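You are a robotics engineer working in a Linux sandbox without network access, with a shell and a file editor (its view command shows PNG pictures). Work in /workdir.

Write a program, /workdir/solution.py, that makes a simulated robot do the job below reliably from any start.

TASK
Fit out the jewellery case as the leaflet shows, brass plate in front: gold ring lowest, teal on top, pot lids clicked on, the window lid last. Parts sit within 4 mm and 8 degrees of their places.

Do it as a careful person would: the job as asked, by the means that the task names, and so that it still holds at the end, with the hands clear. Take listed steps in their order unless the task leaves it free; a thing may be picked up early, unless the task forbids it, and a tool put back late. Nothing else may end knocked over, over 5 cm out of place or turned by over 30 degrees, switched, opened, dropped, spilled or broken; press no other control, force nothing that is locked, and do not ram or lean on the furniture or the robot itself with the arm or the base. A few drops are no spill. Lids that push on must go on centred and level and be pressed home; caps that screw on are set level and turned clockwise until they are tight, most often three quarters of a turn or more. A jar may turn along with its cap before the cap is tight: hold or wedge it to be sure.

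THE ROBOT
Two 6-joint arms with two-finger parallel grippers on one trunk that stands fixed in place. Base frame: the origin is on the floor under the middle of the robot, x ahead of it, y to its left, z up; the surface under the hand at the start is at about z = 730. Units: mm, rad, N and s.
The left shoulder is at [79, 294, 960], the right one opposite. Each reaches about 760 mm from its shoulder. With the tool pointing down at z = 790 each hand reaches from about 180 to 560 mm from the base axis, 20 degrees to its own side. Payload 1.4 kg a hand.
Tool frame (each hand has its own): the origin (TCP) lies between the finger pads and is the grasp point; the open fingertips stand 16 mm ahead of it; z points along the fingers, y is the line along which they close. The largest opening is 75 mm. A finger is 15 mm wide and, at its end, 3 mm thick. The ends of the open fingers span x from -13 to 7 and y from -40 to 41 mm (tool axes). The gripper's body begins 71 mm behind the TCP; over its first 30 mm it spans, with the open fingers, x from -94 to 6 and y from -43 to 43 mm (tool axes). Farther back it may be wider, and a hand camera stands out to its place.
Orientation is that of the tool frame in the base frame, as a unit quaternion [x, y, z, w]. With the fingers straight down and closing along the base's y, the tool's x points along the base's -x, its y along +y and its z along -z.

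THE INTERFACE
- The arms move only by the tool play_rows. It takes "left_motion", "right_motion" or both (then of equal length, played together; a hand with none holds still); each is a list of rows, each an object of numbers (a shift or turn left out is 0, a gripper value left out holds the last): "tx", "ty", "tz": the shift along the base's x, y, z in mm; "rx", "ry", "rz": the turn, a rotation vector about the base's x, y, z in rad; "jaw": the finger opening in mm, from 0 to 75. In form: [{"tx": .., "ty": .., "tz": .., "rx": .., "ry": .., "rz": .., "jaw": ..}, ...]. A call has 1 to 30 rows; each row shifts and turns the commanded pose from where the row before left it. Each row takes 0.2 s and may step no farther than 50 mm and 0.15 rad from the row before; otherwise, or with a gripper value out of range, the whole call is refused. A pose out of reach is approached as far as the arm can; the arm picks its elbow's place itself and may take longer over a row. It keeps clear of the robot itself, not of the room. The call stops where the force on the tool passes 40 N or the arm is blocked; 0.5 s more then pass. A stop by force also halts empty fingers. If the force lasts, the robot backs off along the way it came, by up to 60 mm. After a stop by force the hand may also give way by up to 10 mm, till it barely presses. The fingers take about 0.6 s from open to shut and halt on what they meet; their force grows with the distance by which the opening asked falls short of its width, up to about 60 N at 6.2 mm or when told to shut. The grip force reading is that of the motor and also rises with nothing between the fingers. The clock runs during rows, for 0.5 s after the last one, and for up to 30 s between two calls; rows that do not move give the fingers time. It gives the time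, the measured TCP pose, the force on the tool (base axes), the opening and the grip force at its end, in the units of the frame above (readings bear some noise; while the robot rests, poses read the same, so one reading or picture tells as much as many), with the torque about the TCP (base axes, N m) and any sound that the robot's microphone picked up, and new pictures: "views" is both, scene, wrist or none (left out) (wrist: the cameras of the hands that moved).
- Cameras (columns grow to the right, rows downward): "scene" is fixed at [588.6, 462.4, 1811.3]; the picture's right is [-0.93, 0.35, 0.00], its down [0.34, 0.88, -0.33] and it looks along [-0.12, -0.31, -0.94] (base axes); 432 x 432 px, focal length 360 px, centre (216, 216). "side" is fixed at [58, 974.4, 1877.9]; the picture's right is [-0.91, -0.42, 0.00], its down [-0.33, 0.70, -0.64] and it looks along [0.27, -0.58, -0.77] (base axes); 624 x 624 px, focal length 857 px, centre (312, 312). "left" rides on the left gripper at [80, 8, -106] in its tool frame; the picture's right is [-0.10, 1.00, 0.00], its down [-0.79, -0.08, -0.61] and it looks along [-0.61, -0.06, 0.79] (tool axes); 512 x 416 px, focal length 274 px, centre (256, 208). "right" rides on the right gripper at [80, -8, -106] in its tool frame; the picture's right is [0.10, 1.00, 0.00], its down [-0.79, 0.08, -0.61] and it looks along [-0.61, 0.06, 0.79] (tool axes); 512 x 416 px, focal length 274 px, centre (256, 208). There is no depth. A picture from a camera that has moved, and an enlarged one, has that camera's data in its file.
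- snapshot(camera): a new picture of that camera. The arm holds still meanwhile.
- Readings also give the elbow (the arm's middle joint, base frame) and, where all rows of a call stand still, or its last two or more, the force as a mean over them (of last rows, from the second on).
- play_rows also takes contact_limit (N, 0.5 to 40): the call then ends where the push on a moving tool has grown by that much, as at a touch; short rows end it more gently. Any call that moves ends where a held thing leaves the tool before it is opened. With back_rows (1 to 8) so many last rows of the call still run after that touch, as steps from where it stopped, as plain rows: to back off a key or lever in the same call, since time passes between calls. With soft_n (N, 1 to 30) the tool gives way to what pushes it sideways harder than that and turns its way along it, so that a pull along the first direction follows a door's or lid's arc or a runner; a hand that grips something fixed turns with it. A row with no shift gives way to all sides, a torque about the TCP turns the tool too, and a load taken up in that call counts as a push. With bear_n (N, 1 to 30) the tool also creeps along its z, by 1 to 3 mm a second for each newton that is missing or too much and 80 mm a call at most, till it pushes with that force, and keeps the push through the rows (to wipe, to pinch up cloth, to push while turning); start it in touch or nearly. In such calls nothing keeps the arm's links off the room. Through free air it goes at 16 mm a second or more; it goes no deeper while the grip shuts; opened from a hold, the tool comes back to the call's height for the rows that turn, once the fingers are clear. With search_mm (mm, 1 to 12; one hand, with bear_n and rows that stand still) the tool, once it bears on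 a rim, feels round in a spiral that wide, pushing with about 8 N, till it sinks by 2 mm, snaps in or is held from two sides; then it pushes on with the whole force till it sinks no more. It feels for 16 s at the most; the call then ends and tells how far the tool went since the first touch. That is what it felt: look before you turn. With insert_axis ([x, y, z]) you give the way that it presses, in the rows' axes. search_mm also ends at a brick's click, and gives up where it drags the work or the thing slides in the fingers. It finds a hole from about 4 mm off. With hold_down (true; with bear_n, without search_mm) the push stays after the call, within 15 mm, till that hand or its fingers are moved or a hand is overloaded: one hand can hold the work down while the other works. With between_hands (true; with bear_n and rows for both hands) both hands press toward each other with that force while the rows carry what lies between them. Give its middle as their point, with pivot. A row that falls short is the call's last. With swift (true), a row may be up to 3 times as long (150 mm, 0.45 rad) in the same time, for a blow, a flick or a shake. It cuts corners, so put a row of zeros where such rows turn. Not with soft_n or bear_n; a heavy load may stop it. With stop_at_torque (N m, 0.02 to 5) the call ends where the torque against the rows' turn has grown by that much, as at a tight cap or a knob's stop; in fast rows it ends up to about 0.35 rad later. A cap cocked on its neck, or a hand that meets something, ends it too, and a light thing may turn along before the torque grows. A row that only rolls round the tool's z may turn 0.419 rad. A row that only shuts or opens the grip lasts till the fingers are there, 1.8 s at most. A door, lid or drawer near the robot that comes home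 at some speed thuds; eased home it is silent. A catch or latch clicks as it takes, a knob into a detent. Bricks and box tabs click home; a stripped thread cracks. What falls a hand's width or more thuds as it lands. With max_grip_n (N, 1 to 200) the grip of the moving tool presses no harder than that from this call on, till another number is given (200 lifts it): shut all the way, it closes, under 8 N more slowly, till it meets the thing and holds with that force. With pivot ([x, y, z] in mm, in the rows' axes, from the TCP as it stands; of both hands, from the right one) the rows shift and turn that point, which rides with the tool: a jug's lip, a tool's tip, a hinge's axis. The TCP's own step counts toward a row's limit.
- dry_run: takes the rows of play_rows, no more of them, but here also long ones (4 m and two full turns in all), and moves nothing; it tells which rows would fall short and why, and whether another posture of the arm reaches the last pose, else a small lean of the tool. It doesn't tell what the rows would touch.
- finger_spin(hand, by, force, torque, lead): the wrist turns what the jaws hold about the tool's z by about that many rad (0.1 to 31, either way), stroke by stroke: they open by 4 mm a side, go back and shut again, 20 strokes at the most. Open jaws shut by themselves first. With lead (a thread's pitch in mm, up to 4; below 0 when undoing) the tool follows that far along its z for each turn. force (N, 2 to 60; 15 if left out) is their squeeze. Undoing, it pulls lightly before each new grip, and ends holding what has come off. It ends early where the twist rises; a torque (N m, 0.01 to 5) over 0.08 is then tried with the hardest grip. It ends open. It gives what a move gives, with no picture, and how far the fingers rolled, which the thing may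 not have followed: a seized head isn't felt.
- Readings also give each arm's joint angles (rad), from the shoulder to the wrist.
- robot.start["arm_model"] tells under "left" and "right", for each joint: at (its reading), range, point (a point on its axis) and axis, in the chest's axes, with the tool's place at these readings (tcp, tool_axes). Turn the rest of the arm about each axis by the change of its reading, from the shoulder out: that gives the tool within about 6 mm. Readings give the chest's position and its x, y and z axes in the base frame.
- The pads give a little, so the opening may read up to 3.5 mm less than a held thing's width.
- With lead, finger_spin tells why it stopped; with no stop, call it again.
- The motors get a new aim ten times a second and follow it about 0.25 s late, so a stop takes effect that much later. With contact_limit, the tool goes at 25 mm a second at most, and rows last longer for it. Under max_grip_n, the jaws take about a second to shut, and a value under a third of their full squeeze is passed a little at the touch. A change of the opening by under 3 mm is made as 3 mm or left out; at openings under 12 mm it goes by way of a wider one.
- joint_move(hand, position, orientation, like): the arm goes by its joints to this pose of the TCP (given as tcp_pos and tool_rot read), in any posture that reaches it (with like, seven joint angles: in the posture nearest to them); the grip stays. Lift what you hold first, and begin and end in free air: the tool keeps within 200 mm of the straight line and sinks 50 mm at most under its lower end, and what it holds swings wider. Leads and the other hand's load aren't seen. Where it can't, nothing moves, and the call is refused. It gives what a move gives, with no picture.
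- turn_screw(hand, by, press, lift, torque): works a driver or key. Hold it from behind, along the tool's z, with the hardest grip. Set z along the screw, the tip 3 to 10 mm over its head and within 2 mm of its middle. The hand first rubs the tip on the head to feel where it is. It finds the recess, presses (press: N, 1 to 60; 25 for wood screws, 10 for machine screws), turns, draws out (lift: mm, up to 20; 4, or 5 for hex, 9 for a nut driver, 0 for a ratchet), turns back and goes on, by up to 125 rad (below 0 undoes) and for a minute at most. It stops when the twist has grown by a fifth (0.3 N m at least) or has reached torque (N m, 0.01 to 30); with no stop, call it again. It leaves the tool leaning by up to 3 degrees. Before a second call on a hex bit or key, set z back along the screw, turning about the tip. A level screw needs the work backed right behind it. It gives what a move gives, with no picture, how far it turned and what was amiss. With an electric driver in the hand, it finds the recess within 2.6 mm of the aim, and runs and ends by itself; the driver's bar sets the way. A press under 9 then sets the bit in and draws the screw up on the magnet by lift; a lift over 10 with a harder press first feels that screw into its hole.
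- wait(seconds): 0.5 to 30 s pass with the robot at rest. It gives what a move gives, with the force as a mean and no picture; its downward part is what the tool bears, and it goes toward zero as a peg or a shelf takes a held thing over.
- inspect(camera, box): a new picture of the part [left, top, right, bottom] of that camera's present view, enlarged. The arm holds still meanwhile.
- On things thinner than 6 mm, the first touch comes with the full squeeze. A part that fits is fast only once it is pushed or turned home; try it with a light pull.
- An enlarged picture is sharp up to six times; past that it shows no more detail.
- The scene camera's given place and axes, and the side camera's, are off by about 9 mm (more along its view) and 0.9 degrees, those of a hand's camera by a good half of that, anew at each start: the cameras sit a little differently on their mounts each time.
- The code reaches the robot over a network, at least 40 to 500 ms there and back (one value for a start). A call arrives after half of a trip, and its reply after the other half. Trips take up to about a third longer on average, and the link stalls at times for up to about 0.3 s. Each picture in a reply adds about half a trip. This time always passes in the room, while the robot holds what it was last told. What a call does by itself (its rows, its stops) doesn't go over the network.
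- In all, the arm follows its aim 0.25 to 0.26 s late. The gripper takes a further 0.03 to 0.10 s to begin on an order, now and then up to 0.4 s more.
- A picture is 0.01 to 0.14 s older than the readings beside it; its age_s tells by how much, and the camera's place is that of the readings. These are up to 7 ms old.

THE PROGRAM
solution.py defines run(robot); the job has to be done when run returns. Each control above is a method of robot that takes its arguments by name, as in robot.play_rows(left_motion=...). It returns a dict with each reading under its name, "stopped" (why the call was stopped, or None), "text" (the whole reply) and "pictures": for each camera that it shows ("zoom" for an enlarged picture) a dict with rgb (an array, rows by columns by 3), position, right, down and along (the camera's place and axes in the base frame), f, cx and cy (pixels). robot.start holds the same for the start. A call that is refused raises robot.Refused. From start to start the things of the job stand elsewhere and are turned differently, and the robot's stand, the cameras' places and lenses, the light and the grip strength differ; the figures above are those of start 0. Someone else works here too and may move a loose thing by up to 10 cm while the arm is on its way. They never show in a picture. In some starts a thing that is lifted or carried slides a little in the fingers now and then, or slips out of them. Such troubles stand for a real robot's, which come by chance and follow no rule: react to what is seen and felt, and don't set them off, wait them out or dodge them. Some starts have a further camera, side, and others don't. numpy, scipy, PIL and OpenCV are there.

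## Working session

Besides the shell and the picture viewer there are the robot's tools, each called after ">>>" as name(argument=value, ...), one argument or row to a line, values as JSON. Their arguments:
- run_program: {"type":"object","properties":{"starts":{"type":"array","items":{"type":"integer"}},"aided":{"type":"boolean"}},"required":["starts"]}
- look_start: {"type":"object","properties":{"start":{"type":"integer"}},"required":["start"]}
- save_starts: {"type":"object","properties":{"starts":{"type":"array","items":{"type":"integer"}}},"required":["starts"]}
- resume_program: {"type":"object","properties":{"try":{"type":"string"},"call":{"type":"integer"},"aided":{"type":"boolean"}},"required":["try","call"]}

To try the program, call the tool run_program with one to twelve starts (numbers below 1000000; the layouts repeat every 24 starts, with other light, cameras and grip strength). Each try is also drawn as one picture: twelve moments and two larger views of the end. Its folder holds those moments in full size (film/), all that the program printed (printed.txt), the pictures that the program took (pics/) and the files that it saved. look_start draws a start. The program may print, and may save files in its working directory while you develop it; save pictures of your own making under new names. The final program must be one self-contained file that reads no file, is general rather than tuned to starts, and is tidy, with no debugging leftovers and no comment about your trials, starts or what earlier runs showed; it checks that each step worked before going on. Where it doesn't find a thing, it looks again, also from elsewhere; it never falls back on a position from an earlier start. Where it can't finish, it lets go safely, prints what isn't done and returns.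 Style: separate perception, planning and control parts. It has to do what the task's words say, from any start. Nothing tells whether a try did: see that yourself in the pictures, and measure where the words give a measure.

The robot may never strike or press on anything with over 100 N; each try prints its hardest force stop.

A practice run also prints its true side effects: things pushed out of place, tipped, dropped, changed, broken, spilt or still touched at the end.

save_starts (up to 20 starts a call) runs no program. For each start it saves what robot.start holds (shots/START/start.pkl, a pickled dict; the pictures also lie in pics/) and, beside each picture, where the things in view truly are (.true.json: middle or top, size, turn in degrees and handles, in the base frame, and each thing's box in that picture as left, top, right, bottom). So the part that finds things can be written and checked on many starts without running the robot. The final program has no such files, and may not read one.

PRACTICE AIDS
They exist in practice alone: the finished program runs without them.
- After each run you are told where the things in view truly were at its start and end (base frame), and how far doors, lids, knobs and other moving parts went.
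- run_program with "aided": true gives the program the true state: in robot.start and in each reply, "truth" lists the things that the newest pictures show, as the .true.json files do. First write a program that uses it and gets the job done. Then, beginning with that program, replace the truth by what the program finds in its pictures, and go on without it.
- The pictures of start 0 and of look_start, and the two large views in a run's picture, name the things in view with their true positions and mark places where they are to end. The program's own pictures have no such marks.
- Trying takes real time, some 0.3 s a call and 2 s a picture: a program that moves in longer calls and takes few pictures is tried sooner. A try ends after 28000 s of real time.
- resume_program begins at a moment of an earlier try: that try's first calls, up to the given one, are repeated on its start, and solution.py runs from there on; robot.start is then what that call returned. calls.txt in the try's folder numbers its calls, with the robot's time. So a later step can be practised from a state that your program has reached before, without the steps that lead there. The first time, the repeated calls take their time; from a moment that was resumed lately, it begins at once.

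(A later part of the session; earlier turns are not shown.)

```bash
cd /workdir; wc -l src/*; cat src/12_things.py
```

```text
   119 src/00_base.py
   217 src/10_shapes.py
   270 src/12_things.py
   135 src/20_arm.py
   106 src/22_calib.py
   184 src/30_view.py
   171 src/40_survey.py
   402 src/50_plan.py
   308 src/60_hand.py
   607 src/70_job.py
  2519 total


MAT = 736.0

# The case frame: x away from the brass plate, y to the left, z up from the underside.
INNER_X, INNER_Y, FLOOR, RIB_TOP, RIM = 77.0, 112.0, 6.0, 34.0, 55.7
CROSSING, CELL_X, CELL_Y = 38.17, 39.75, 76.33
POT_SEATS = {'white': (-CELL_X, CELL_Y), 'red': (-CELL_X, 0), 'green': (-CELL_X, -CELL_Y)}
POST_SEAT = (CELL_X, 0)
RACK_SLOTS = (40, 0, -40)


def _case():
    shape = Shape().rectangle(85, 120, 0).rectangle(85, 120, RIM)
    shape.rectangle(INNER_X, INNER_Y, FLOOR).rectangle(INNER_X, INNER_Y, RIM)
    shape.block((-85, -120, 0), (85, 120, FLOOR))
    for sign in (1, -1):
        shape.block((sign * INNER_X, -120, 0), (sign * 85, 120, RIM))
        shape.block((-85, sign * INNER_Y, 0), (85, sign * 120, RIM))
        for side in (1, -1):
            shape.line((side * 85, sign * 120, 0), (side * 85, sign * 120, RIM))
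            shape.block((side * 3.1, sign * (INNER_Y - 3), 0), (side * 6.1, sign * INNER_Y, RIB_TOP))
            for y in (CROSSING, -CROSSING):
                shape.block((sign * (INNER_X - 3), y + side * 3.1, 0), (sign * INNER_X, y + side * 6.1, RIB_TOP))
    for seat in [*POT_SEATS.values(), POST_SEAT]:
        shape.arc(np.r_[seat, 7.6], 24.4, radius=1.4)
    return shape


def _divider(half, notches, mouth):
    """A plate along x with notches that run from its middle height to the edge at the height mouth."""
    shape = Shape().block((-half, -2.5, 0), (half, 2.5, 34), edges=True)
    for x, y in itertools.product(notches, (2.5, -2.5)):
        shape.line((x - 3, y, mouth), (x - 3, y, 17), (x + 3, y, 17), (x + 3, y, mouth))
        shape.line((x + 1.2 * y, -2.5, mouth), (x + 1.2 * y, 2.5, mouth))
    return shape


def _rack():
    shape = Shape()
    for near, far in ((-60, -43.2), (-36.8, -3.2), (3.2, 36.8), (43.2, 60)):
        shape.block((near, -61, 0), (far, 61, 13.5), edges=True)
    return shape


def _roll():
    """A block whose two long upper edges are rounded."""
    shape = Shape().block((-35.5, -10.5, 0), (35.5, 10.5, 27)).block((-35.5, -10.5, 2), (35.5, 10.5, 36), 9).rectangle(35.4, 10.4, 0.1)
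    for sign in (1, -1):
        shape.line((-35.5, sign * 1.5, 27), (35.5, sign * 1.5, 27), radius=9).line((sign * 35.4, -1.5, 35.9), (sign * 35.4, 1.5, 35.9))
        for x in (35.4, -35.4):
            shape.arc(np.array([x, sign * 1.5, 27]), 8.9, sign * Y, Z, np.pi / 2).line((x, sign * 10.4, 0), (x, sign * 10.4, 27))
    return shape


def _window_lid():
    shape = Shape().rectangle(85, 120, 7).rectangle(85, 120, 15).rectangle(63.2, 98.2, 15)
    for sign in (1, -1):
        shape.block((sign * 85, -120, 7), (sign * 63.2, 120, 15)).block((-85, sign * 120, 7), (85, sign * 98.2, 15))
        shape.block((sign * 76, -111, 0), (sign * 70, 111, 7)).block((-76, sign * 111, 0), (76, sign * 105, 7))
    return shape.tube(0, 11.4, 27.3, 38.6).circle(11.3, 38.7).circle(11.3, 27.3).tube(0, 5.7, 14, 27.3)


CASE, RACK = _case(), _rack()

Grasp = namedtuple('Grasp', 'pose width cost')

# A height at which a part can catch on something. A narrow gate has a play, which tells how well the part
# has to be lined up there (along its x and y, and about z), and a dip, by which its near side goes ahead.
# Where only one end of the part can catch, it is held so far aside along its x.
Gate = namedtuple('Gate', 'height play dip aside', defaults=(None, 0, 0))
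AT_RIM, AT_SEAT = Gate(RIM - FLOOR), Gate(3)


def pinches(width, tips, yaw=0.0, cost=0.0):
    """Grasps from above at every lean, with the fingertips at each of the given points."""
    return [Grasp(shift(tip) @ tool_axes(yaw, lean) @ shift([-np.clip(10 * lean, -2, 2), 0, -Gripper.TIP]), width, cost)
            for tip in tips for lean in np.r_[np.arange(-30, 46, 7.5), 50, 55, 60] * DEG]


def pinches_round(width, centre, axes, cost):
    """Grasps of a middle point from all sides, closing along the y of the given axes."""
    return [Grasp(shift(centre) @ axes @ turn(Y * lean) @ turn(Z * flip) @ shift(-10 * Z), width, cost)
            for lean in np.arange(0, 360, 10) * DEG for flip in (0, np.pi)]


def rocked(edge, degrees, cost):
    """Poses tipped either way over a lower edge along x, from which a thing falls back on its foot."""
    return [(turn(-X * sign * angle * DEG, np.array(edge) * [1, sign, 1]), cost * angle)
            for angle in degrees for sign in (1, -1)]


def raised(variants, heights):
    """The variants, and each of them let go from some mm higher."""
    return [(shift(Z * height) @ pose, cost + 0.25 * height) for pose, cost in variants for height in (0, *heights)]


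UPRIGHT = [(np.eye(4), 0.0)]

# A round foot goes into its seat tipped, so that one edge dips in with room to spare, and is then slid home.
NESTING = [(turn(Z * yaw) @ shift(-3 * Y) @ turn(-X * 12 * DEG, 22 * Y), 0.3 * np.cos(yaw) ** 2) for yaw in np.arange(8) * np.pi / 4]


def rim_points(radius):
    return [apply(turn(Z * angle), radius * X) for angle in np.arange(8) * np.pi / 4]


class Kind:
    """A kind of part and how it is handled.

    order: into how many equal turns about z its symmetry divides.
    play: how well it has to be lined up on its way down: along its x and y, and about z.
    releases: poses, relative to its place, in which it may be let go, each with a cost.
    rests: the ways it may lie on the table.
    wobble: how far it may lean there.
    watched: whether the other hand's camera is to watch it go in.
    feet: the points on which it catches.
    weight: in N, where that matters to the arm.
    """

    def __init__(self, shape, order, grasps=(), gates=(), play=None, releases=UPRIGHT, rests=(np.eye(4),),
                 wobble=0.02, squeeze=30, watched=False, feet=((0, 0, 0),), weight=0.0):
        self.shape, self.grasps, self.gates, self.play, self.releases = shape, grasps, gates, play, releases
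        self.rests, self.wobble, self.squeeze, self.watched, self.round = rests, wobble, squeeze, watched, order > 2
        self.feet, self.weight = np.array(feet, float), weight
        self.twins = np.array([turn(Z * 2 * np.pi * k / order) for k in range(order)])
        self.radius = norm(shape.ridges[:, :2], axis=1).max() + shape.ridges[:, 6].max() * (not self.round)

    @property
    def snug(self):
        """Whether the place itself guides the part over the last few mm."""
        return self not in (PILLOW, ROLL)

    @property
    def stride(self):
        """The length of the steps in which the part is lowered."""
        return 4.5 if self.watched or self is ROLL else 7.0

    @property
    def tolerance(self):
        """How exactly the part is to be lined up: along and about the axes of the base."""
        tilt = 0.12 if self is RING else np.clip(0.7 / self.radius, 0.006, 0.02)
        return np.array([*self.play[:2], 1.0, tilt, tilt, min(self.play[2], 0.1)])


LONG_DIVIDER = Kind(_divider(111.5, [CROSSING, -CROSSING], 34), 2,
                    pinches(5, [(0, 0, 19)]) + pinches(5, [(x, 0, 19) for x in (18, -18)], cost=0.3)
                    + pinches(5, [(x, 0, 19) for x in (58, -58)], cost=1.5),
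                    [Gate(RIM - FLOOR, (0.35, 2, 0.02), 1.2), Gate(RIB_TOP - FLOOR, (1.5, 0.45, 0.003))], (0.5, 0.5, 0.004),
                    UPRIGHT + [(shift(Z * (28 - 1 / (angle * DEG))) @ turn(X * sign * angle * DEG), angle / 2)
                               for angle in (2.5, 4, 5.5, 7, 9) for sign in (1, -1)],
                    squeeze=55, watched=True, feet=[(110, 0, 0), (-110, 0, 0)], weight=0.2)
SHORT_DIVIDER = Kind(_divider(76.5, [0], 0), 2, pinches(5, [(x, 0, 19) for x in (17, -17, 24, -24)]),
                     [Gate(RIM - FLOOR, (0.6, 2, 0.025), 1.5), Gate(RIB_TOP - FLOOR), Gate(17)], (0.7, 0.4, 0.005),
                     squeeze=55, watched=True, feet=[(75, 0, 0), (-75, 0, 0)])
PILLOW = Kind(Shape().block((-31, -22, 0), (31, 22, 36.2), 10.4, edges=True), 2,
              pinches(44, [(0, 0, 16)]) + pinches(62, [(0, 0, 18)], np.pi / 2, cost=0.5)
              + pinches(44, [(-8, 0, 21)], cost=2) + pinches(62, [(0, -3, 21)], np.pi / 2, cost=2.5),
              [AT_RIM], (1.0, 1.0, 0.02), raised(UPRIGHT + rocked((0, 11.6, 10.4), (8, 16, 24), 0.08), (6, 12, 18)), wobble=0.08)
ROLL = Kind(_roll(), 2,
            pinches(21, [(0, 0, 18), (0, 0, 22)]) + pinches(21, [(x, 0, 20) for x in (12, -12)], cost=0.3)
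            + pinches(21, [(-20, 0, 21)], cost=1.5) + pinches(71, [(0, -2, 23), (0, -2, 27)], np.pi / 2, cost=4)
            + pinches_round(71, (0, 0, 17), turn(Z * np.pi / 2), 3) + pinches_round(36, (0, 0, 18), turn(X * np.pi / 2), 1),
            [AT_RIM._replace(aside=-2.5), Gate(34, aside=0.5)], (0.7, 0.7, 0.012), raised(UPRIGHT + rocked((0, 10.5, 0), (8, 13, 18), 0.06), (4, 8, 12, 16)),
            (np.eye(4), shift([0, 18, 10.5]) @ turn(X * np.pi / 2)), 0.08)
POST = Kind(Shape().tube(0, 22, 0, 7.5).tube(0, 7.5, 7.5, 40).circle(21.9, 7.4).circle(21.9, 0.1).circle(7.5, 7.5).circle(4.4, 44),
            24, pinches(15, [(0, 0, 22)]), [AT_RIM, AT_SEAT], (0.9, 0.9, 9), NESTING,
            rests=(np.eye(4), turn(X * 0.26)), wobble=0.08, feet=rim_points(22))
RING = Kind(Shape().tube(9, 12, 0.7, 8.3).circle(12, 8.3).circle(12, 0.7).circle(9, 8.3).circle(9, 0.7),
            24, pinches(24, [(0, 0, 2.8)]), [Gate(37)], (0.9, 0.9, 9), raised(UPRIGHT, (4, 8, 12)))
POT = Kind(Shape().tube(19, 22, 0, 32).tube(0, 21, 0, 3).circle(22, 31.8).circle(19, 31.8).circle(22, 0),
           24, pinches(44, [(0, 0, 16), (0, 0, 21)]), [AT_RIM, AT_SEAT], (0.9, 0.9, 9), NESTING, feet=rim_points(22))
POT_LID = Kind(Shape().tube(0, 22, 6, 14).tube(0, 18.2, 0, 6).circle(22, 13.9).circle(22, 6).circle(18.1, 0.4).circle(6.6, 14),
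               24, pinches(44, [(0, 0, 7.8)]), [Gate(6, (0.7, 0.4, 9), 1.6)], (0.5, 0.5, 9),
               squeeze=55, watched=True, feet=rim_points(18.2))
LIDDED = shift(27 * Z)
LIDDED_POT = Kind(Shape().tube(0, 22, 0, 41).circle(22, 40.9).circle(22, 0).circle(6.6, 41),
                  24, POT.grasps, POT.gates, POT.play, NESTING, feet=POT.feet)
WINDOW_LID = Kind(_window_lid(), 2, [grasp for yaw in np.arange(12) * np.pi / 12 for grasp in pinches(22.8, [(0, 0, 26)], yaw)],
                  [Gate(7, (0.75, 0.6, 0.0045), 1.8)], (0.6, 0.6, 0.004),
                  squeeze=55, watched=True, feet=grid([76, -76], [111, -111], [0]), weight=2.0)


class Part:
    """One part: where it belongs in the case, and where it was last seen."""

    def __init__(self, name, kind, colour, place, onto=()):
        self.name, self.kind, self.shape, self.colour, self.place, self.onto = name, kind, kind.shape, colour, place, onto
        self.pose, self.failures, self.repairs = None, [], 0
        self.inside = self.racked = False

    @property
    def body(self):
        return Body(self.shape, self.pose)


def leaflet_steps():
    """All parts, in the order in which the leaflet puts them in."""
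    across = np.pi / 2
    parts = [Part('long divider', LONG_DIVIDER, 'pine', standing(0, 0, FLOOR, across))]
    parts += [Part('short divider', SHORT_DIVIDER, 'pine', standing(0, y, FLOOR)) for y in (-CROSSING, CROSSING)]
    post = Part('ring post', POST, 'black', standing(*POST_SEAT, FLOOR))
    parts += [Part('pillow', PILLOW, 'blue', standing(CELL_X, -CELL_Y, FLOOR, across)), post]
    parts += [Part('ring roll', ROLL, 'pink', standing(CELL_X, CELL_Y + y, FLOOR)) for y in (22, -21.3, 0.3)]
    parts += [Part(f'{colour} ring', RING, colour, standing(*POST_SEAT, FLOOR + 7.5 + 9 * level), [post])
              for level, colour in enumerate(('gold', 'silver', 'teal'))]
    pots = [Part(f'{colour} pot', POT, colour, standing(*seat, FLOOR)) for colour, seat in list(POT_SEATS.items())[::-1]]
    parts += pots + [Part(f'{pot.name} lid', POT_LID, pot.colour, shift(26 * Z) @ pot.place, [pot]) for pot in pots]
    return parts + [Part('window lid', WINDOW_LID, 'walnut', standing(0, 0, RIM - 7))]


class Scene:
    """What is known of the table: the case, the parts, and what else must not be touched."""

    def __init__(self, case):
        self.case = self.table = case
        self.parts, self.rack, self.disturbed = leaflet_steps(), None, False

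    def place_case(self, pose):
        """Take a better pose for the empty case; the table is laid out round where that stood at first."""
        self.case, self.table = pose, self.table if self.disturbed else pose

    def add_rack(self, pose):
        self.rack = Body(RACK, pose)
        for part, x in zip(self.parts, RACK_SLOTS):
            part.pose, part.racked = pose @ standing(x, 0, 5, np.pi / 2), True

    def loaded_rack(self):
        """The rack and the dividers in it as one part."""
        back = inverse(self.rack.pose)
        shape = Assembly([Body(RACK, np.eye(4))] + [Body(part.shape, back @ part.pose) for part in self.parts if part.racked])
        rack = Part('divider rack', Kind(shape, 1), 'pine', None)
        rack.pose = self.rack.pose
        return rack

    def without_rack(self):
        scene = copy.copy(self)
        scene.rack, scene.parts = None, [part for part in self.parts if not part.racked]
        return scene

    def move_rack(self, pose):
        for part in self.parts:
            if part.racked:
                part.pose = pose @ inverse(self.rack.pose) @ part.pose
        self.rack = Body(RACK, pose)

    def move_case(self, pose):
        """Put the case, with all that is in it, at a new pose."""
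        for part in self.parts:
            if part.inside:
                part.pose = pose @ inverse(self.case) @ part.pose
        self.case = pose

    def within_case(self, pose):
        return (np.abs(apply(inverse(self.case), pose[:3, 3])[:2]) < (85, 120)).all()

    def bodies(self, but=None):
        known = [part.body for part in self.parts if part.pose is not None and part is not but]
        return [Body(CASE, self.case), *known, *filter(None, [self.rack])]

    def filled_case(self, but=None):
        """The case and its contents as one shape."""
        back = inverse(self.case)
        return Assembly([Body(CASE, np.eye(4))] + [Body(part.shape, back @ part.pose)
                                                   for part in self.parts if part.inside and part is not but])

    def leaflet_room(self, points):
        """How far points are from the leaflet, which leans back on its stand behind the case."""
        x, y, z = np.moveaxis(apply(inverse(self.table), points), -1, 0)
        return np.max([0.88 * (138 + 0.5 * z - x), y - 265, -225 - y, z - 290], axis=0)
```

```bash
cd /workdir; cat src/70_job.py
```

```text
# ============================================================================ the job

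# The scores from which a fit counts where little or some else could be mistaken for the part.
FAINT, SURE = 0.3, 0.42

# The share of the allowed error within which a part is left alone.
GOOD = 0.72

# A part is lined up this far over a gate.
HEADROOM = 3.2


class Job:
    """Looks, picks, places and checks, one part after the other."""

    def __init__(self, robot):
        self.hands = [Hand(robot, side) for side in ('left', 'right')]
        self.hands[1].partner, self.hands[0].partner = self.hands
        self.scene = Scene(standing(400, 130, MAT))
        self.busy, self.helper, self.done = set(self.hands), None, []

    # ------------------------------------------------------------------ moving about

    def travel(self, hand, goal, **options):
        """Take a hand, and the part that it holds, to a tool pose; the other hand gets out of the way first."""
        for other in self.busy - {hand}:
            self.park(other)
        self.busy.add(hand)
        hand.travel(route(hand, goal, self.scene, hand.cargo), **options)

    def park(self, hand):
        side = np.sign(hand.kinematics.base[1])
        hand.travel(route(hand, shift([250, side * 560, 1000]) @ tool_axes(side * 0.9, 0.1), self.scene))
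        self.busy.discard(hand)
        self.helper = None

    def look_from(self, hand, q, jaw=75):
        self.travel(hand, hand.kinematics.pose(q), jaw=jaw, look=True)
        return hand.view()

    def nearest_hand(self, point):
        return min(self.hands, key=lambda hand: norm(point - hand.kinematics.base))

    # ------------------------------------------------------------------ finding things

    def sight_case(self, hand, guess, reach, swing):
        """Add what the hand's camera sees of the empty case and of the fingers to the calibration."""
        view = hand.view()
        fingers, case = find_fingers(view, hand), find_case(view, guess, reach, swing)
        log('  sight', hand.side, round(fingers.support * 100), round(case.support * 100), case.count, difference(case.pose, self.scene.case)[:3]) #dev
        if fingers.support > 0.5:
            hand.calibration.finger_sightings.append(sighting_of(hand, view, fingers, [0.3] * 3 + [0.002] * 3))
        if case.support < 0.5 or case.count < 150:
            return False
        hand.calibration.case_sightings.append(sighting_of(hand, view, case, [0.4] * 3 + [0.0015] * 3))
        self.scene.place_case(calibrate([each.calibration for each in self.hands], case.pose if reach > 100 else self.scene.case))
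        return True

    def calibrate(self, hand, spots, reach):
        """Find the case by looking at some spots, then learn the arm's errors from views of it."""
        known = []
        for spot in spots:
            q, _ = lookout(hand, self.scene, spot + grid(span(reach / 2, reach / 2), span(reach, reach), [30]), known, MAT + 170)
            if q is not None:
                known.append(self.look_from(hand, q))
                if self.sight_case(hand, standing(*spot, yaw_of(self.scene.case)), reach + 30, 0.4 if self.scene.disturbed else 0.2):
                    break
        else:
            raise CaseLost('the case was not found')
        for count, q in enumerate(calibration_tour(hand, self.scene, 6)):
            self.look_from(hand, q, jaw=(55, 35, 75)[count % 3])
            self.sight_case(hand, self.scene.case, 30 if count < 2 else 15, 0.1 * (count < 2))
        log('  strain', hand.side, hand.calibration.strain(self.scene.case), np.mean(hand.calibration.deviations ** 2) * 6, np.abs(hand.calibration.deviations).max(), norm(hand.calibration.misses(self.scene.case), axis=1)) #dev
        if len(hand.calibration.case_sightings) < 4 or hand.calibration.strain(self.scene.case) > 1000:
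            raise CaseLost(f'the {hand.side} camera did not see the case stay in one place')

    def scan(self, hand, spots, views, enough, most):
        """Take further views of some spots for as long as they add enough."""
        for _ in range(most):
            q, gain = lookout(hand, self.scene, spots, views)
            log('  scan', hand.side, round(gain * 100)) #dev
            if gain < enough:
                break
            views.append(self.look_from(hand, q, jaw=0))

    def scan_table(self, hand, views, enough):
        spots = apply(self.table_area[0], grid(*(span(half, 45) for half in self.table_area[1]), [15]))
        mine = [self.nearest_hand(spot) is hand and not self.scene.within_case(shift(spot)) for spot in spots]
        self.scan(hand, spots[mine], views, enough, 5)

    @property
    def table_area(self):
        return self.scene.table @ shift([-40, -30, 0]), (230, 450)

    def look_round(self, attempts=3):
        """Calibrate both arms and take views of the table, all over again if the case is moved meanwhile."""
        (left, right), views = self.hands, []
        try:
            self.calibrate(left, [np.array([500, y, MAT]) for y in (130, 130, 280, 0, -150)], 150)
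            self.scan_table(left, views, 0.05)
            self.calibrate(right, [self.scene.case[:3, 3]] * 3, 40)
            self.scan_table(right, views, 0.05)
            return views
        except CaseLost:
            if attempts == 1:
                raise
        self.scene.disturbed = any(hand.calibration.case_sightings for hand in self.hands)
        for hand in self.hands:
            hand.calibration.case_sightings.clear()
        return self.look_round(attempts - 1)

    def survey(self):
        """Find every part."""
        scene, views = self.scene, self.look_round()
        model = Scene(scene.case)
        model.add_rack(np.eye(4))
        rack = model.loaded_rack()
        large, small = [rack, scene.parts[-1]], scene.parts[3:-1]
        for swing in (0.1, 0.5, np.pi):
            large = find_parts(views, scene, large, self.table_area, swing)
            if rack.pose is not None and scene.rack is None:
                scene.add_rack(rack.pose)
            small = find_parts(views, scene, small, self.table_area)
            if not large + small:
                keep('survey', views, scene.bodies()) #dev
                return order_by_reach(self.hands, scene)
            for hand in self.hands[::-1]:
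                self.scan_table(hand, views, 0.008)
        raise Trouble('not found: ' + ', '.join(part.name for part in large + small))

    def search(self, hand, part):
        """Find a part, or the rack with it, that is not where it was: first round there, then all over the table."""
        thing = self.scene.loaded_rack() if part.racked else part
        scene = self.scene.without_rack() if part.racked else self.scene
        last, views = thing.pose, [hand.view()]
        spots = apply(surroundings(last)[0], grid(span(120, 40), span(120, 40), [15]))
        for each in [None] * 3 + self.hands:
            if each:
                self.scan_table(each, views, 0.03)
            else:
                self.scan(hand, spots, views, 0.01, 1)
            if not find_parts(views, scene, [thing], self.table_area if each else surroundings(last)):
                keep('found ' + part.name, views[-3:], [thing.body]) #dev
                return self.scene.move_rack(thing.pose) if part.racked else None
            thing.pose = last
        raise Trouble(f'the {part.name} was not found again')

    def spot(self, view, part, reach, swing=0.2, enough=SURE):
        """Look for a loose part near where it was last seen; tells whether it is there."""
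        if part.racked:
            score, fit = locate(view, self.scene.loaded_rack(), self.scene.rack.pose, reach, [], swing / 3, GLARE)
            log('  rack', round(score * 100), fit.count, difference(fit.pose, self.scene.rack.pose) * [1, 1, 1, 57, 57, 57]) #dev
            if score > enough:
                self.scene.move_rack(fit.pose)
            return score > enough
        score, fit = locate(view, part, part.pose, reach, self.scene.bodies(but=part), swing, GLARE)
        log('  spot', part.name, round(score * 100), fit.count, difference(fit.pose, part.pose) * [1, 1, 1, 57, 57, 57]) #dev
        if score > enough:
            part.pose = nearest_twin(part.kind, fit.pose, part.pose)
        return score > enough

    def spot_neighbours(self, view, part, offset):
        """Bring the things near a part up to date; they were thought to be off by about the same offset, or have been moved."""
        scene = self.scene
        for other in scene.parts:
            near = other is not part and not other.inside and other.kind.radius < 50 and norm(other.pose[:2, 3] - part.pose[:2, 3]) < 200
            if near and view.sees(apply(shift(offset) @ other.pose, other.shape.core), scene.bodies(but=other), 10).mean() > 0.8:
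                last = other.pose
                if not self.spot(view, other, 8 + norm(offset)) and find_parts([view], scene, [other], surroundings(last)):
                    other.pose = last

    def tell_round_side(self, part):
        """Look at a lying roll from one end, since from above its round side looks like its flat one."""
        if part.kind is ROLL and tilt_of(part.pose) > 1:
            hand, q = end_view(self.hands, self.scene, part)
            self.look_from(hand, q)
            view, others = hand.closeup(apply(part.pose, 18 * Z), 160), self.scene.bodies(but=part)
            _, fit = locate(view, part, part.pose, 22, others, 0.2, GLARE)
            finds = [locate(view, part, fit.pose @ turn(X * angle, 18 * Z), 4, others, 0.05, GLARE) for angle in (0, np.pi)]
            score, fit = max(finds, key=lambda find: find[0])
            log('  round side', [round(100 * find[0]) for find in finds]) #dev
            keep('side ' + part.name, [view], [Body(part.shape, fit.pose)]) #dev
            if score > SURE:
                part.pose = fit.pose

    def sure_case(self, views, others, but, reach):
        """The case's pose in some views; where they show too little of it, the last one."""
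        fit = fit_case(views, self.scene, others, but, reach)
        log('  case', round(fit.support * 100), fit.count, difference(fit.pose, self.scene.case) * [1, 1, 1, 1e3, 1e3, 1e3]) #dev
        if fit.count < 80:
            return self.scene.case
        if fit.support < 0.35:
            keep('lost case', views, [Body(CASE, fit.pose)]) #dev
            raise CaseLost('the case is not where it was')
        return fit.pose

    def search_case(self):
        """Find the case again with a free hand's camera."""
        scene, known = self.scene, []
        spots = apply(scene.case, grid(span(120, 60), span(150, 75), [40]))
        for hand in [hand for hand in self.hands if not hand.grasp] * 2:
            q, _ = lookout(hand, scene, spots, known, MAT + 170)
            if q is not None:
                known.append(self.look_from(hand, q))
                fit = find_case(known[-1], scene.case, 110, 0.4, scene.filled_case())
                log('  search case', round(fit.support * 100), fit.count, difference(fit.pose, scene.case)) #dev
                if fit.support > 0.45 and fit.count > 150:
                    scene.move_case(standing(*fit.pose[:2, 3], scene.table[2, 3], np.arctan2(fit.pose[1, 0], fit.pose[0, 0])))
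                    return

    def call_helper(self, hand, part):
        """Have the other hand's camera watch the held part, if it can get there."""
        helper = hand.partner
        q = watch_post(helper, hand, self.scene, part, shift(Z * part.kind.gates[0].height) @ nearest_twin(part.kind, destination(self.scene, part), part.pose))
        log('  helper', None if q is None else (helper.kinematics.pose(q) @ helper.calibration.mount)[:3, 3] - part.pose[:3, 3]) #dev
        if q is not None:
            self.busy.add(helper)
            helper.travel(route(helper, helper.kinematics.pose(q), self.scene), jaw=75)
            self.helper = helper

    def watch_load(self, hand, views, part, slide):
        """Bring the grip up to date; tells how far the part has slid in it."""
        guess = hand.pose @ inverse(hand.grasp.pose)
        score, fit = fit_load(views, part, hand.pose, guess, self.scene.bodies(but=part), slide)
        step = difference(inverse(hand.pose) @ fit.pose, inverse(hand.grasp.pose))
        log('  load', round(score * 100), fit.count, step * [1, 1, 1, 1e3, 1e3, 1e3], 'gap', hand.gap) #dev
        part.pose = fit.pose if score > FAINT else guess
        hand.grasp = hand.grasp._replace(pose=inverse(part.pose) @ hand.pose)
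        return max(norm(step[:3]), 40 * norm(step[3:]))

    def watch(self, hand, part, slide=3):
        """Look at the held part and at the place where it is going."""
        scene, part.pose = self.scene, hand.pose @ inverse(hand.grasp.pose)
        views = [hand.view(), hand.closeup(apply(hand.pose, [12, 0, 22]))] if part.kind.radius < 50 else [hand.view()]
        scene.move_case(self.sure_case(views, [part.body], part, 12 if slide > 3 else 3))
        if self.helper:
            view = self.helper.closeup(apply(part.pose, 10 * Z), 2 * part.kind.radius + 110)
            view.hands.append(hand.body)
            view.move(scene.case @ inverse(self.sure_case([view], [part.body], part, 12)))
            view.hands[1] = hand.body
            views.append(view)
        slid = self.watch_load(hand, views, part, slide)
        if part.kind is POT_LID and slide > 3 and brings_pot(views[1:], part, scene):
            raise PotLifted(f'the {part.name} does not come off its pot')
        for other in part.onto:
            fit = refine(views[1:], other.shape, other.pose, belief([0.7, 0.7, 0.4, 0.01, 0.01, 0.02]), scene.bodies(but=other), reaches=(6, 4, 3))
            log('  onto', round(fit.support * 100), fit.count, difference(fit.pose, other.pose) * [1, 1, 1, 1e3, 1e3, 1e3]) #dev
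            other.pose = fit.pose
        keep('watch ' + part.name, views, scene.bodies()) #dev
        return slid

    # ------------------------------------------------------------------ taking and placing

    def approach(self, part, aside):
        """Bring the best hand over a part and make sure where that is; gives the move to be made."""
        self.tell_round_side(part)
        for _ in range(6):
            move = plan_move(self.hands, self.scene, part, aside=aside)
            if not move:
                return None
            log(' plan', part.name, describe(move, part, self.scene)) #dev
            hand, before = move.hand, part.pose
            self.travel(hand, hover_over(part.pose @ move.start @ move.grasp.pose), jaw=75, look=True)
            if part.inside:
                return move
            if self.spot(hand.view(), part, 22):
                self.spot_neighbours(hand.view(), part, part.pose[:3, 3] - before[:3, 3])
                keep('hover ' + part.name, [hand.view()], self.scene.bodies()) #dev
            else:
                keep('gone ' + part.name, [hand.view()], self.scene.bodies()) #dev
                self.search(hand, part)
< truncated lines 274-325 >
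...f not hand.holding:
                raise Trouble(f'the {part.name} has left the fingers')
            part.pose = hand.pose @ inverse(hand.grasp.pose)
            if part.kind.watched and not move.halt and not self.helper:
                self.call_helper(hand, part)
            slid = self.watch_load(hand, [hand.view()], part, 8) if move.halt else self.watch(hand, part, 8)
            if slid < (4 if part.kind.radius < 50 else 8):
                break
            move = plan_move(self.hands, self.scene, part, hand, aside) or move
            log(' replan', part.name, describe(move, part, self.scene)) #dev
        return move

    def put_down(self, part, move):
        """Set a held part down at a halt."""
        hand = move.hand
        tool = move.release @ hand.grasp.pose
        hand.go(straight(hand.pose, shift(Z * 12) @ tool), speed=14)
        hand.sink(shift(-12 * Z) @ tool, np.zeros(3), [1.5, 1.5, 1, 0.02, 0.02, 0.03])
        pose = hand.pose @ inverse(hand.grasp.pose)
        self.let_go(hand, move.parting, pose if tilt_of(pose) > 0.7 else standing(*pose[:2, 3], lowest(part.shape, pose), yaw_of(pose)))

    def pose_over(self, part, release, height, aim=(0, 0)):
        """The pose at a height over a part's release pose, shifted by an aim along and across its place."""
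        goal = nearest_twin(part.kind, destination(self.scene, part) @ release, part.pose)
        return shift((self.scene.case @ part.place)[:3, :3] @ np.r_[aim, height]) @ goal

    def line_up(self, hand, part, pose):
        """Bring a held part to a pose close by."""
        tool = pose @ hand.grasp.pose
        log('  line up', hand.miss(tool, hand.foot) * [1, 1, 1, 1e3, 1e3, 1e3]) #dev
        if norm(hand.miss(tool, hand.foot)[:3]) > 4:
            hand.go(straight(hand.pose, tool), speed=8, free=False)
        hand.trim(tool, hand.foot, part.kind.tolerance, 3)

    def thread(self, hand, part, release, gate, aim):
        """Line a held part up finely and swing it into a narrow gate; tells whether it seems to be in."""
        for _ in range(5):
            pose, weights = entry(hand, part.kind, self.pose_over(part, release, gate.height, aim), gate)
            if hand.poise(pose @ hand.grasp.pose, hand.foot, weights, part.kind.tolerance, HEADROOM + gate.dip):
                break
            self.watch(hand, part)
        depth = np.clip(gate.height - gate.dip, 1.5, 4)
        short = hand.swing(hand.foot, pose[2, 3] - depth)
        log('  swung %.1f of %.1f' % (depth - short, depth), weights @ hand.miss(pose @ hand.grasp.pose, hand.foot), hand.force[2]) #dev
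        return short < depth + 0.5

    def work_past(self, hand, part, release, gate, below):
        """Lower a held part through a gate to a height below it, lining it up anew for as long as it catches."""
        kind, catches = part.kind, []
        for count in range(7):
            aim = clear_aim(part, gate) + likeliest_aim(kind.play[:2], catches)
            if gate.play:
                entered = self.thread(hand, part, release, gate, aim)
            else:
                entered = True
                if count:
                    self.line_up(hand, part, self.pose_over(part, release, gate.height + HEADROOM + 2, aim))
                    self.watch(hand, part)
                self.line_up(hand, part, self.pose_over(part, release, gate.height + HEADROOM, aim))
            if entered and not hand.snapped:
                hand.sink(self.pose_over(part, release, below, aim) @ hand.grasp.pose, hand.foot, kind.tolerance, kind.stride)
            if hand.snapped:
                return
            self.watch(hand, part)
            heights = apply(part.pose, kind.feet)[:, 2] - self.pose_over(part, release, 0)[2, 3]
            log('  GATE', part.name, round(gate.height), 'try', count, 'to %.1f: %.1f %.1f' % (below, heights.mean(), heights.max()), difference(part.pose, self.pose_over(part, release, 0)) * [1, 1, 1, 1e3, 1e3, 1e3]) #dev
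            if heights.mean() < max(below, 0) + 3.2 and (not gate.play or heights.max() < gate.height - 0.7):
                return
            if below < 0 and heights.max() < gate.height - 5:
                # It only rubs on its guides, and will slide home when it is let go.
                hand.relax()
                hand.sink(shift(Z * (below - heights.mean())) @ hand.pose, hand.foot, kind.tolerance, kind.stride)
                return
            miss = part.pose[:3, 3] - self.pose_over(part, release, 0, clear_aim(part, gate))[:3, 3]
            catches.append((miss @ (self.scene.case @ part.place)[:3, :3])[:2])
            if np.sum(norm(catches, axis=1) > 5) == 2:
                break
        part.failures.append((hand.side, self.pose_over(part, release, 0) @ hand.grasp.pose))
        raise Trouble(f'the {part.name} does not go in')

    def nest(self, hand, part):
        """Slide a tipped part along the floor, wriggling it, until its low edge lies against the wall of its seat."""
        onward = unit(part.pose[:3, 2] * [1, 1, 0])
        pushes = [(0, 0)] * 2 + [(1, 0), (2, 0), (2.6, 0), (3.2, 0)] + [(3.2, 1.2)] * 2 + [(3.2, -1.2)] * 2 + [(3.2, 0)] * 2
        hand.relax()
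        hand.yield_to([along * onward + across * np.cross(Z, onward) - 2 * Z for along, across in pushes],
                      min(apply(part.pose, part.kind.feet), key=lambda foot: foot[2]))

    def insert(self, part, move):
        """Lower a held part to its place, gate by gate, and let go of it there."""
        hand, kind = move.hand, part.kind
        floor = lowest(part.shape, move.release)
        gates = [gate._replace(height=gate.height - floor) for gate in kind.gates if gate.height > floor] + [Gate(0)] * (not kind.snug)
        stops = [gate.height + gate.dip + HEADROOM for gate in gates] + [-1]
        pose = self.pose_over(part, move.release, stops[0] + 1, clear_aim(part, gates[0]))
        self.line_up(hand, part, entry(hand, kind, pose, gates[0])[0] if gates[0].play else pose)
        self.watch(hand, part)
        for gate, below in zip(gates, stops[1:]):
            self.work_past(hand, part, move.release, gate, below)
        if kind.releases is NESTING:
            self.nest(hand, part)
        self.let_go(hand, move.parting, nearest_twin(kind, destination(self.scene, part), part.pose))

    def click_on(self, part):
        """Press a pot lid with shut fingers, harder and harder, unless it has snapped on; tells whether it has."""
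        for _ in range(2):
            if self.hands[0].snapped:
                break
            hand, tool = plan_press(self.hands, self.scene, part)
            self.travel(hand, hover_over(tool), jaw=0, look=True)
            tool = inverse(part.pose) @ tool
            self.scene.move_case(self.sure_case([hand.view()], [], None, 12))
            tool = part.pose @ tool
            hand.go(straight(hand.pose, shift(9 * Z) @ tool), speed=14)
            hand.trim(shift(8 * Z) @ tool, Gripper.TIP * Z, [1.5, 1.5, 3, 0.05, 0.05, 0.1], 3)
            hand.sink(shift(-2 * Z) @ tool, Gripper.TIP * Z, [1.5, 1.5, 1, 0.05, 0.05, 0.1], 6)
            for _ in range(4):
                if not hand.snapped:
                    hand.press(5.5)
                    log('  pressed', hand.side, round(np.arccos(-tool[2, 2]) / DEG), hand.miss(tool, Gripper.TIP * Z)[:3], hand.force) #dev
            hand.rise()
        return self.hands[0].snapped

    # ------------------------------------------------------------------ checking

    def good_view(self, part, known=()):
        """A hand whose camera has been brought to where it shows a part well."""
        spots = apply(part.pose, part.shape.core[:6])
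        for hand in self.busy if not known else ():
            if sight((hand.pose @ hand.calibration.mount)[None], spots, self.scene)[0].mean() > 0.85 and hand.gap > 70:
                return hand
        options = [(hand, *lookout(hand, self.scene, spots, known)) for hand in self.hands]
        hand, q, _ = max(options, key=lambda option: option[2] * (1 + 0.5 * (option[0] in self.busy)))
        if q is None:
            raise Trouble(f'no camera can be brought to look at the {part.name}')
        self.look_from(hand, q)
        return hand

    def examine(self, part):
        """Look where a part has come to rest in the case, twice if it seems amiss; gives its error as a share of what is allowed."""
        scene, closeups = self.scene, []
        for _ in range(2):
            hand, before = self.good_view(part, closeups), scene.case
            views = [hand.view(), hand.closeup(apply(part.pose, 15 * Z), max(135, 2.4 * part.kind.radius))]
            scene.move_case(self.sure_case(views, [part.body], part, 8))
            for view in closeups:
                view.move(scene.case @ inverse(before))
            closeups.append(views[1])
            score, fit = fit_seated(closeups, part, scene)
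            error = misplacement(scene, part, fit.pose)
            log(' examine', part.name, hand.side, round(score * 100), fit.count, difference(fit.pose, nearest_twin(part.kind, scene.case @ part.place, fit.pose)) * [1, 1, 1, 57, 57, 57], '%.2f' % error) #dev
            keep('examine ' + part.name, views, scene.bodies(but=part) + [Body(part.shape, fit.pose)]) #dev
            if score > SURE and error < GOOD:
                break
        part.pose = fit.pose
        return error if score > FAINT else np.inf

    # ------------------------------------------------------------------ step by step

    def move_part(self, part, aside=False):
        """Make one move with a part: to its place or to a halt."""
        holder = next((hand for hand in self.hands if hand.grasp), None)
        if holder:
            part, aside = holder.load, aside or holder.load is not part
            move = plan_move(self.hands, self.scene, part, holder, aside)
        else:
            move = self.approach(part, aside)
        if not move:
            blocker = None if aside or holder else find_blocker(self.hands, self.scene, part)
            if not blocker:
                raise Trouble(f'no arm can take the {part.name} to its place')
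            return self.move_part(blocker, aside=True)
        if not holder:
            self.pick(part, move)
        move = self.carry(part, move, aside)
        (self.put_down if move.halt else self.insert)(part, move)

    def put_pot_back(self, hand):
        """Put a pot that hangs on the held lid back into its seat."""
        parts, lid, pot = self.scene.parts, hand.load, hand.load.onto[0]
        both = Part(pot.name, LIDDED_POT, pot.colour, pot.place)
        both.pose = lid.pose @ inverse(LIDDED)
        hand.load, hand.grasp = both, hand.grasp._replace(pose=LIDDED @ hand.grasp.pose)
        self.scene.parts = [part for part in parts if part not in (lid, pot)] + [both]
        try:
            self.fit_in(both)
        finally:
            self.scene.parts = parts
            pot.pose, lid.pose, lid.inside = both.pose, both.pose @ LIDDED, True

    def recover(self, trouble):
        """After a step that went wrong: draw the hands up, and look for what has been lost."""
        for hand in self.busy - {self.helper}:
            lost = hand.load if hand.grasp and not hand.holding else None
            if lost:
                lost.pose, hand.grasp, hand.load = hand.pose @ inverse(hand.grasp.pose), None, None
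            elif not hand.grasp and hand.gap < 70:
                hand.set_jaw(hand.gap + 10)
            hand.rise()
            if lost:
                log('LOST', lost.name, lost.pose[:3, 3]) #dev
                self.search(hand, lost)
        if isinstance(trouble, CaseLost):
            self.search_case()
        if isinstance(trouble, PotLifted):
            self.put_pot_back(next(hand for hand in self.hands if hand.grasp))

    def may_stay(self, part):
        """Whether a part in the case sits well, or well enough if it has been put right before or cannot be."""
        error = self.examine(part)
        if error < GOOD or self.hands[0].snapped or (part.kind is POT_LID and is_plugged(self.scene, part)):
            return True
        return error < 1.1 and (error < GOOD + 0.1 * part.repairs or not plan_move(self.hands, self.scene, part))

    def fit_in(self, part):
        """Bring a part to its place and see that it is there, trying again where something goes wrong."""
        for hand in self.hands:
            hand.snapped = False
        trouble = None
        for _ in range(12):
            try:
                if trouble:
                    self.recover(trouble)
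                    trouble = None
                if part.inside:
                    if self.may_stay(part) and (part.kind is not POT_LID or self.click_on(part)):
                        return
                    part.repairs += 1
                self.move_part(part)
            except Trouble as caught:
                log('TROUBLE', caught) #dev
                trouble = caught
        raise Trouble(f'the {part.name} could not be brought to its place ({trouble or "it does not sit right"})')

    def review(self, parts):
        """Look at some parts in the case again, and put right those that have been disturbed."""
        for part in parts:
            try:
                disturbed = self.examine(part) > 0.95
            except Trouble:
                disturbed = True
            if disturbed:
                self.fit_in(part)

    def do(self):
        parts = self.scene.parts
        if self.scene.rack is None: #dev
            self.survey()
        for part in parts:
            if part.inside: continue #dev
            checkpoint(self, part) #dev
            if part.kind is WINDOW_LID:
                top_ring = [other for other in parts if other.kind is RING][-1]
                self.review([other for other in parts if other.kind in (PILLOW, ROLL)] + [top_ring])
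            self.fit_in(part)
            if part.kind is ROLL:
                self.review(part.onto)
            self.done.append(part)

    def withdraw(self):
        """Set down whatever is still held, and take the hands away from the table."""
        for hand in self.hands:
            with contextlib.suppress(Trouble):
                if hand.holding:
                    hand.rise()
                    self.move_part(hand.load, aside=True)
            with contextlib.suppress(Trouble):
                if hand.grasp:
                    hand.sink(shift(-200 * Z) @ hand.pose, hand.foot, [2, 2, 1, 0.05, 0.05, 0.05], 7)
                    self.let_go(hand, release_opening(hand.grasp.width), hand.pose @ inverse(hand.grasp.pose))
        for hand in list(self.busy):
            with contextlib.suppress(Trouble):
                self.park(hand)


def run(robot):
    job = Job(robot)
    try:
        job.do()
    except (Trouble, robot.Refused) as trouble:
        print(f'Stopped: {trouble}.')
        print('Not done: ' + ', '.join(part.name for part in job.scene.parts if part not in job.done) + '.')
    job.withdraw()
```

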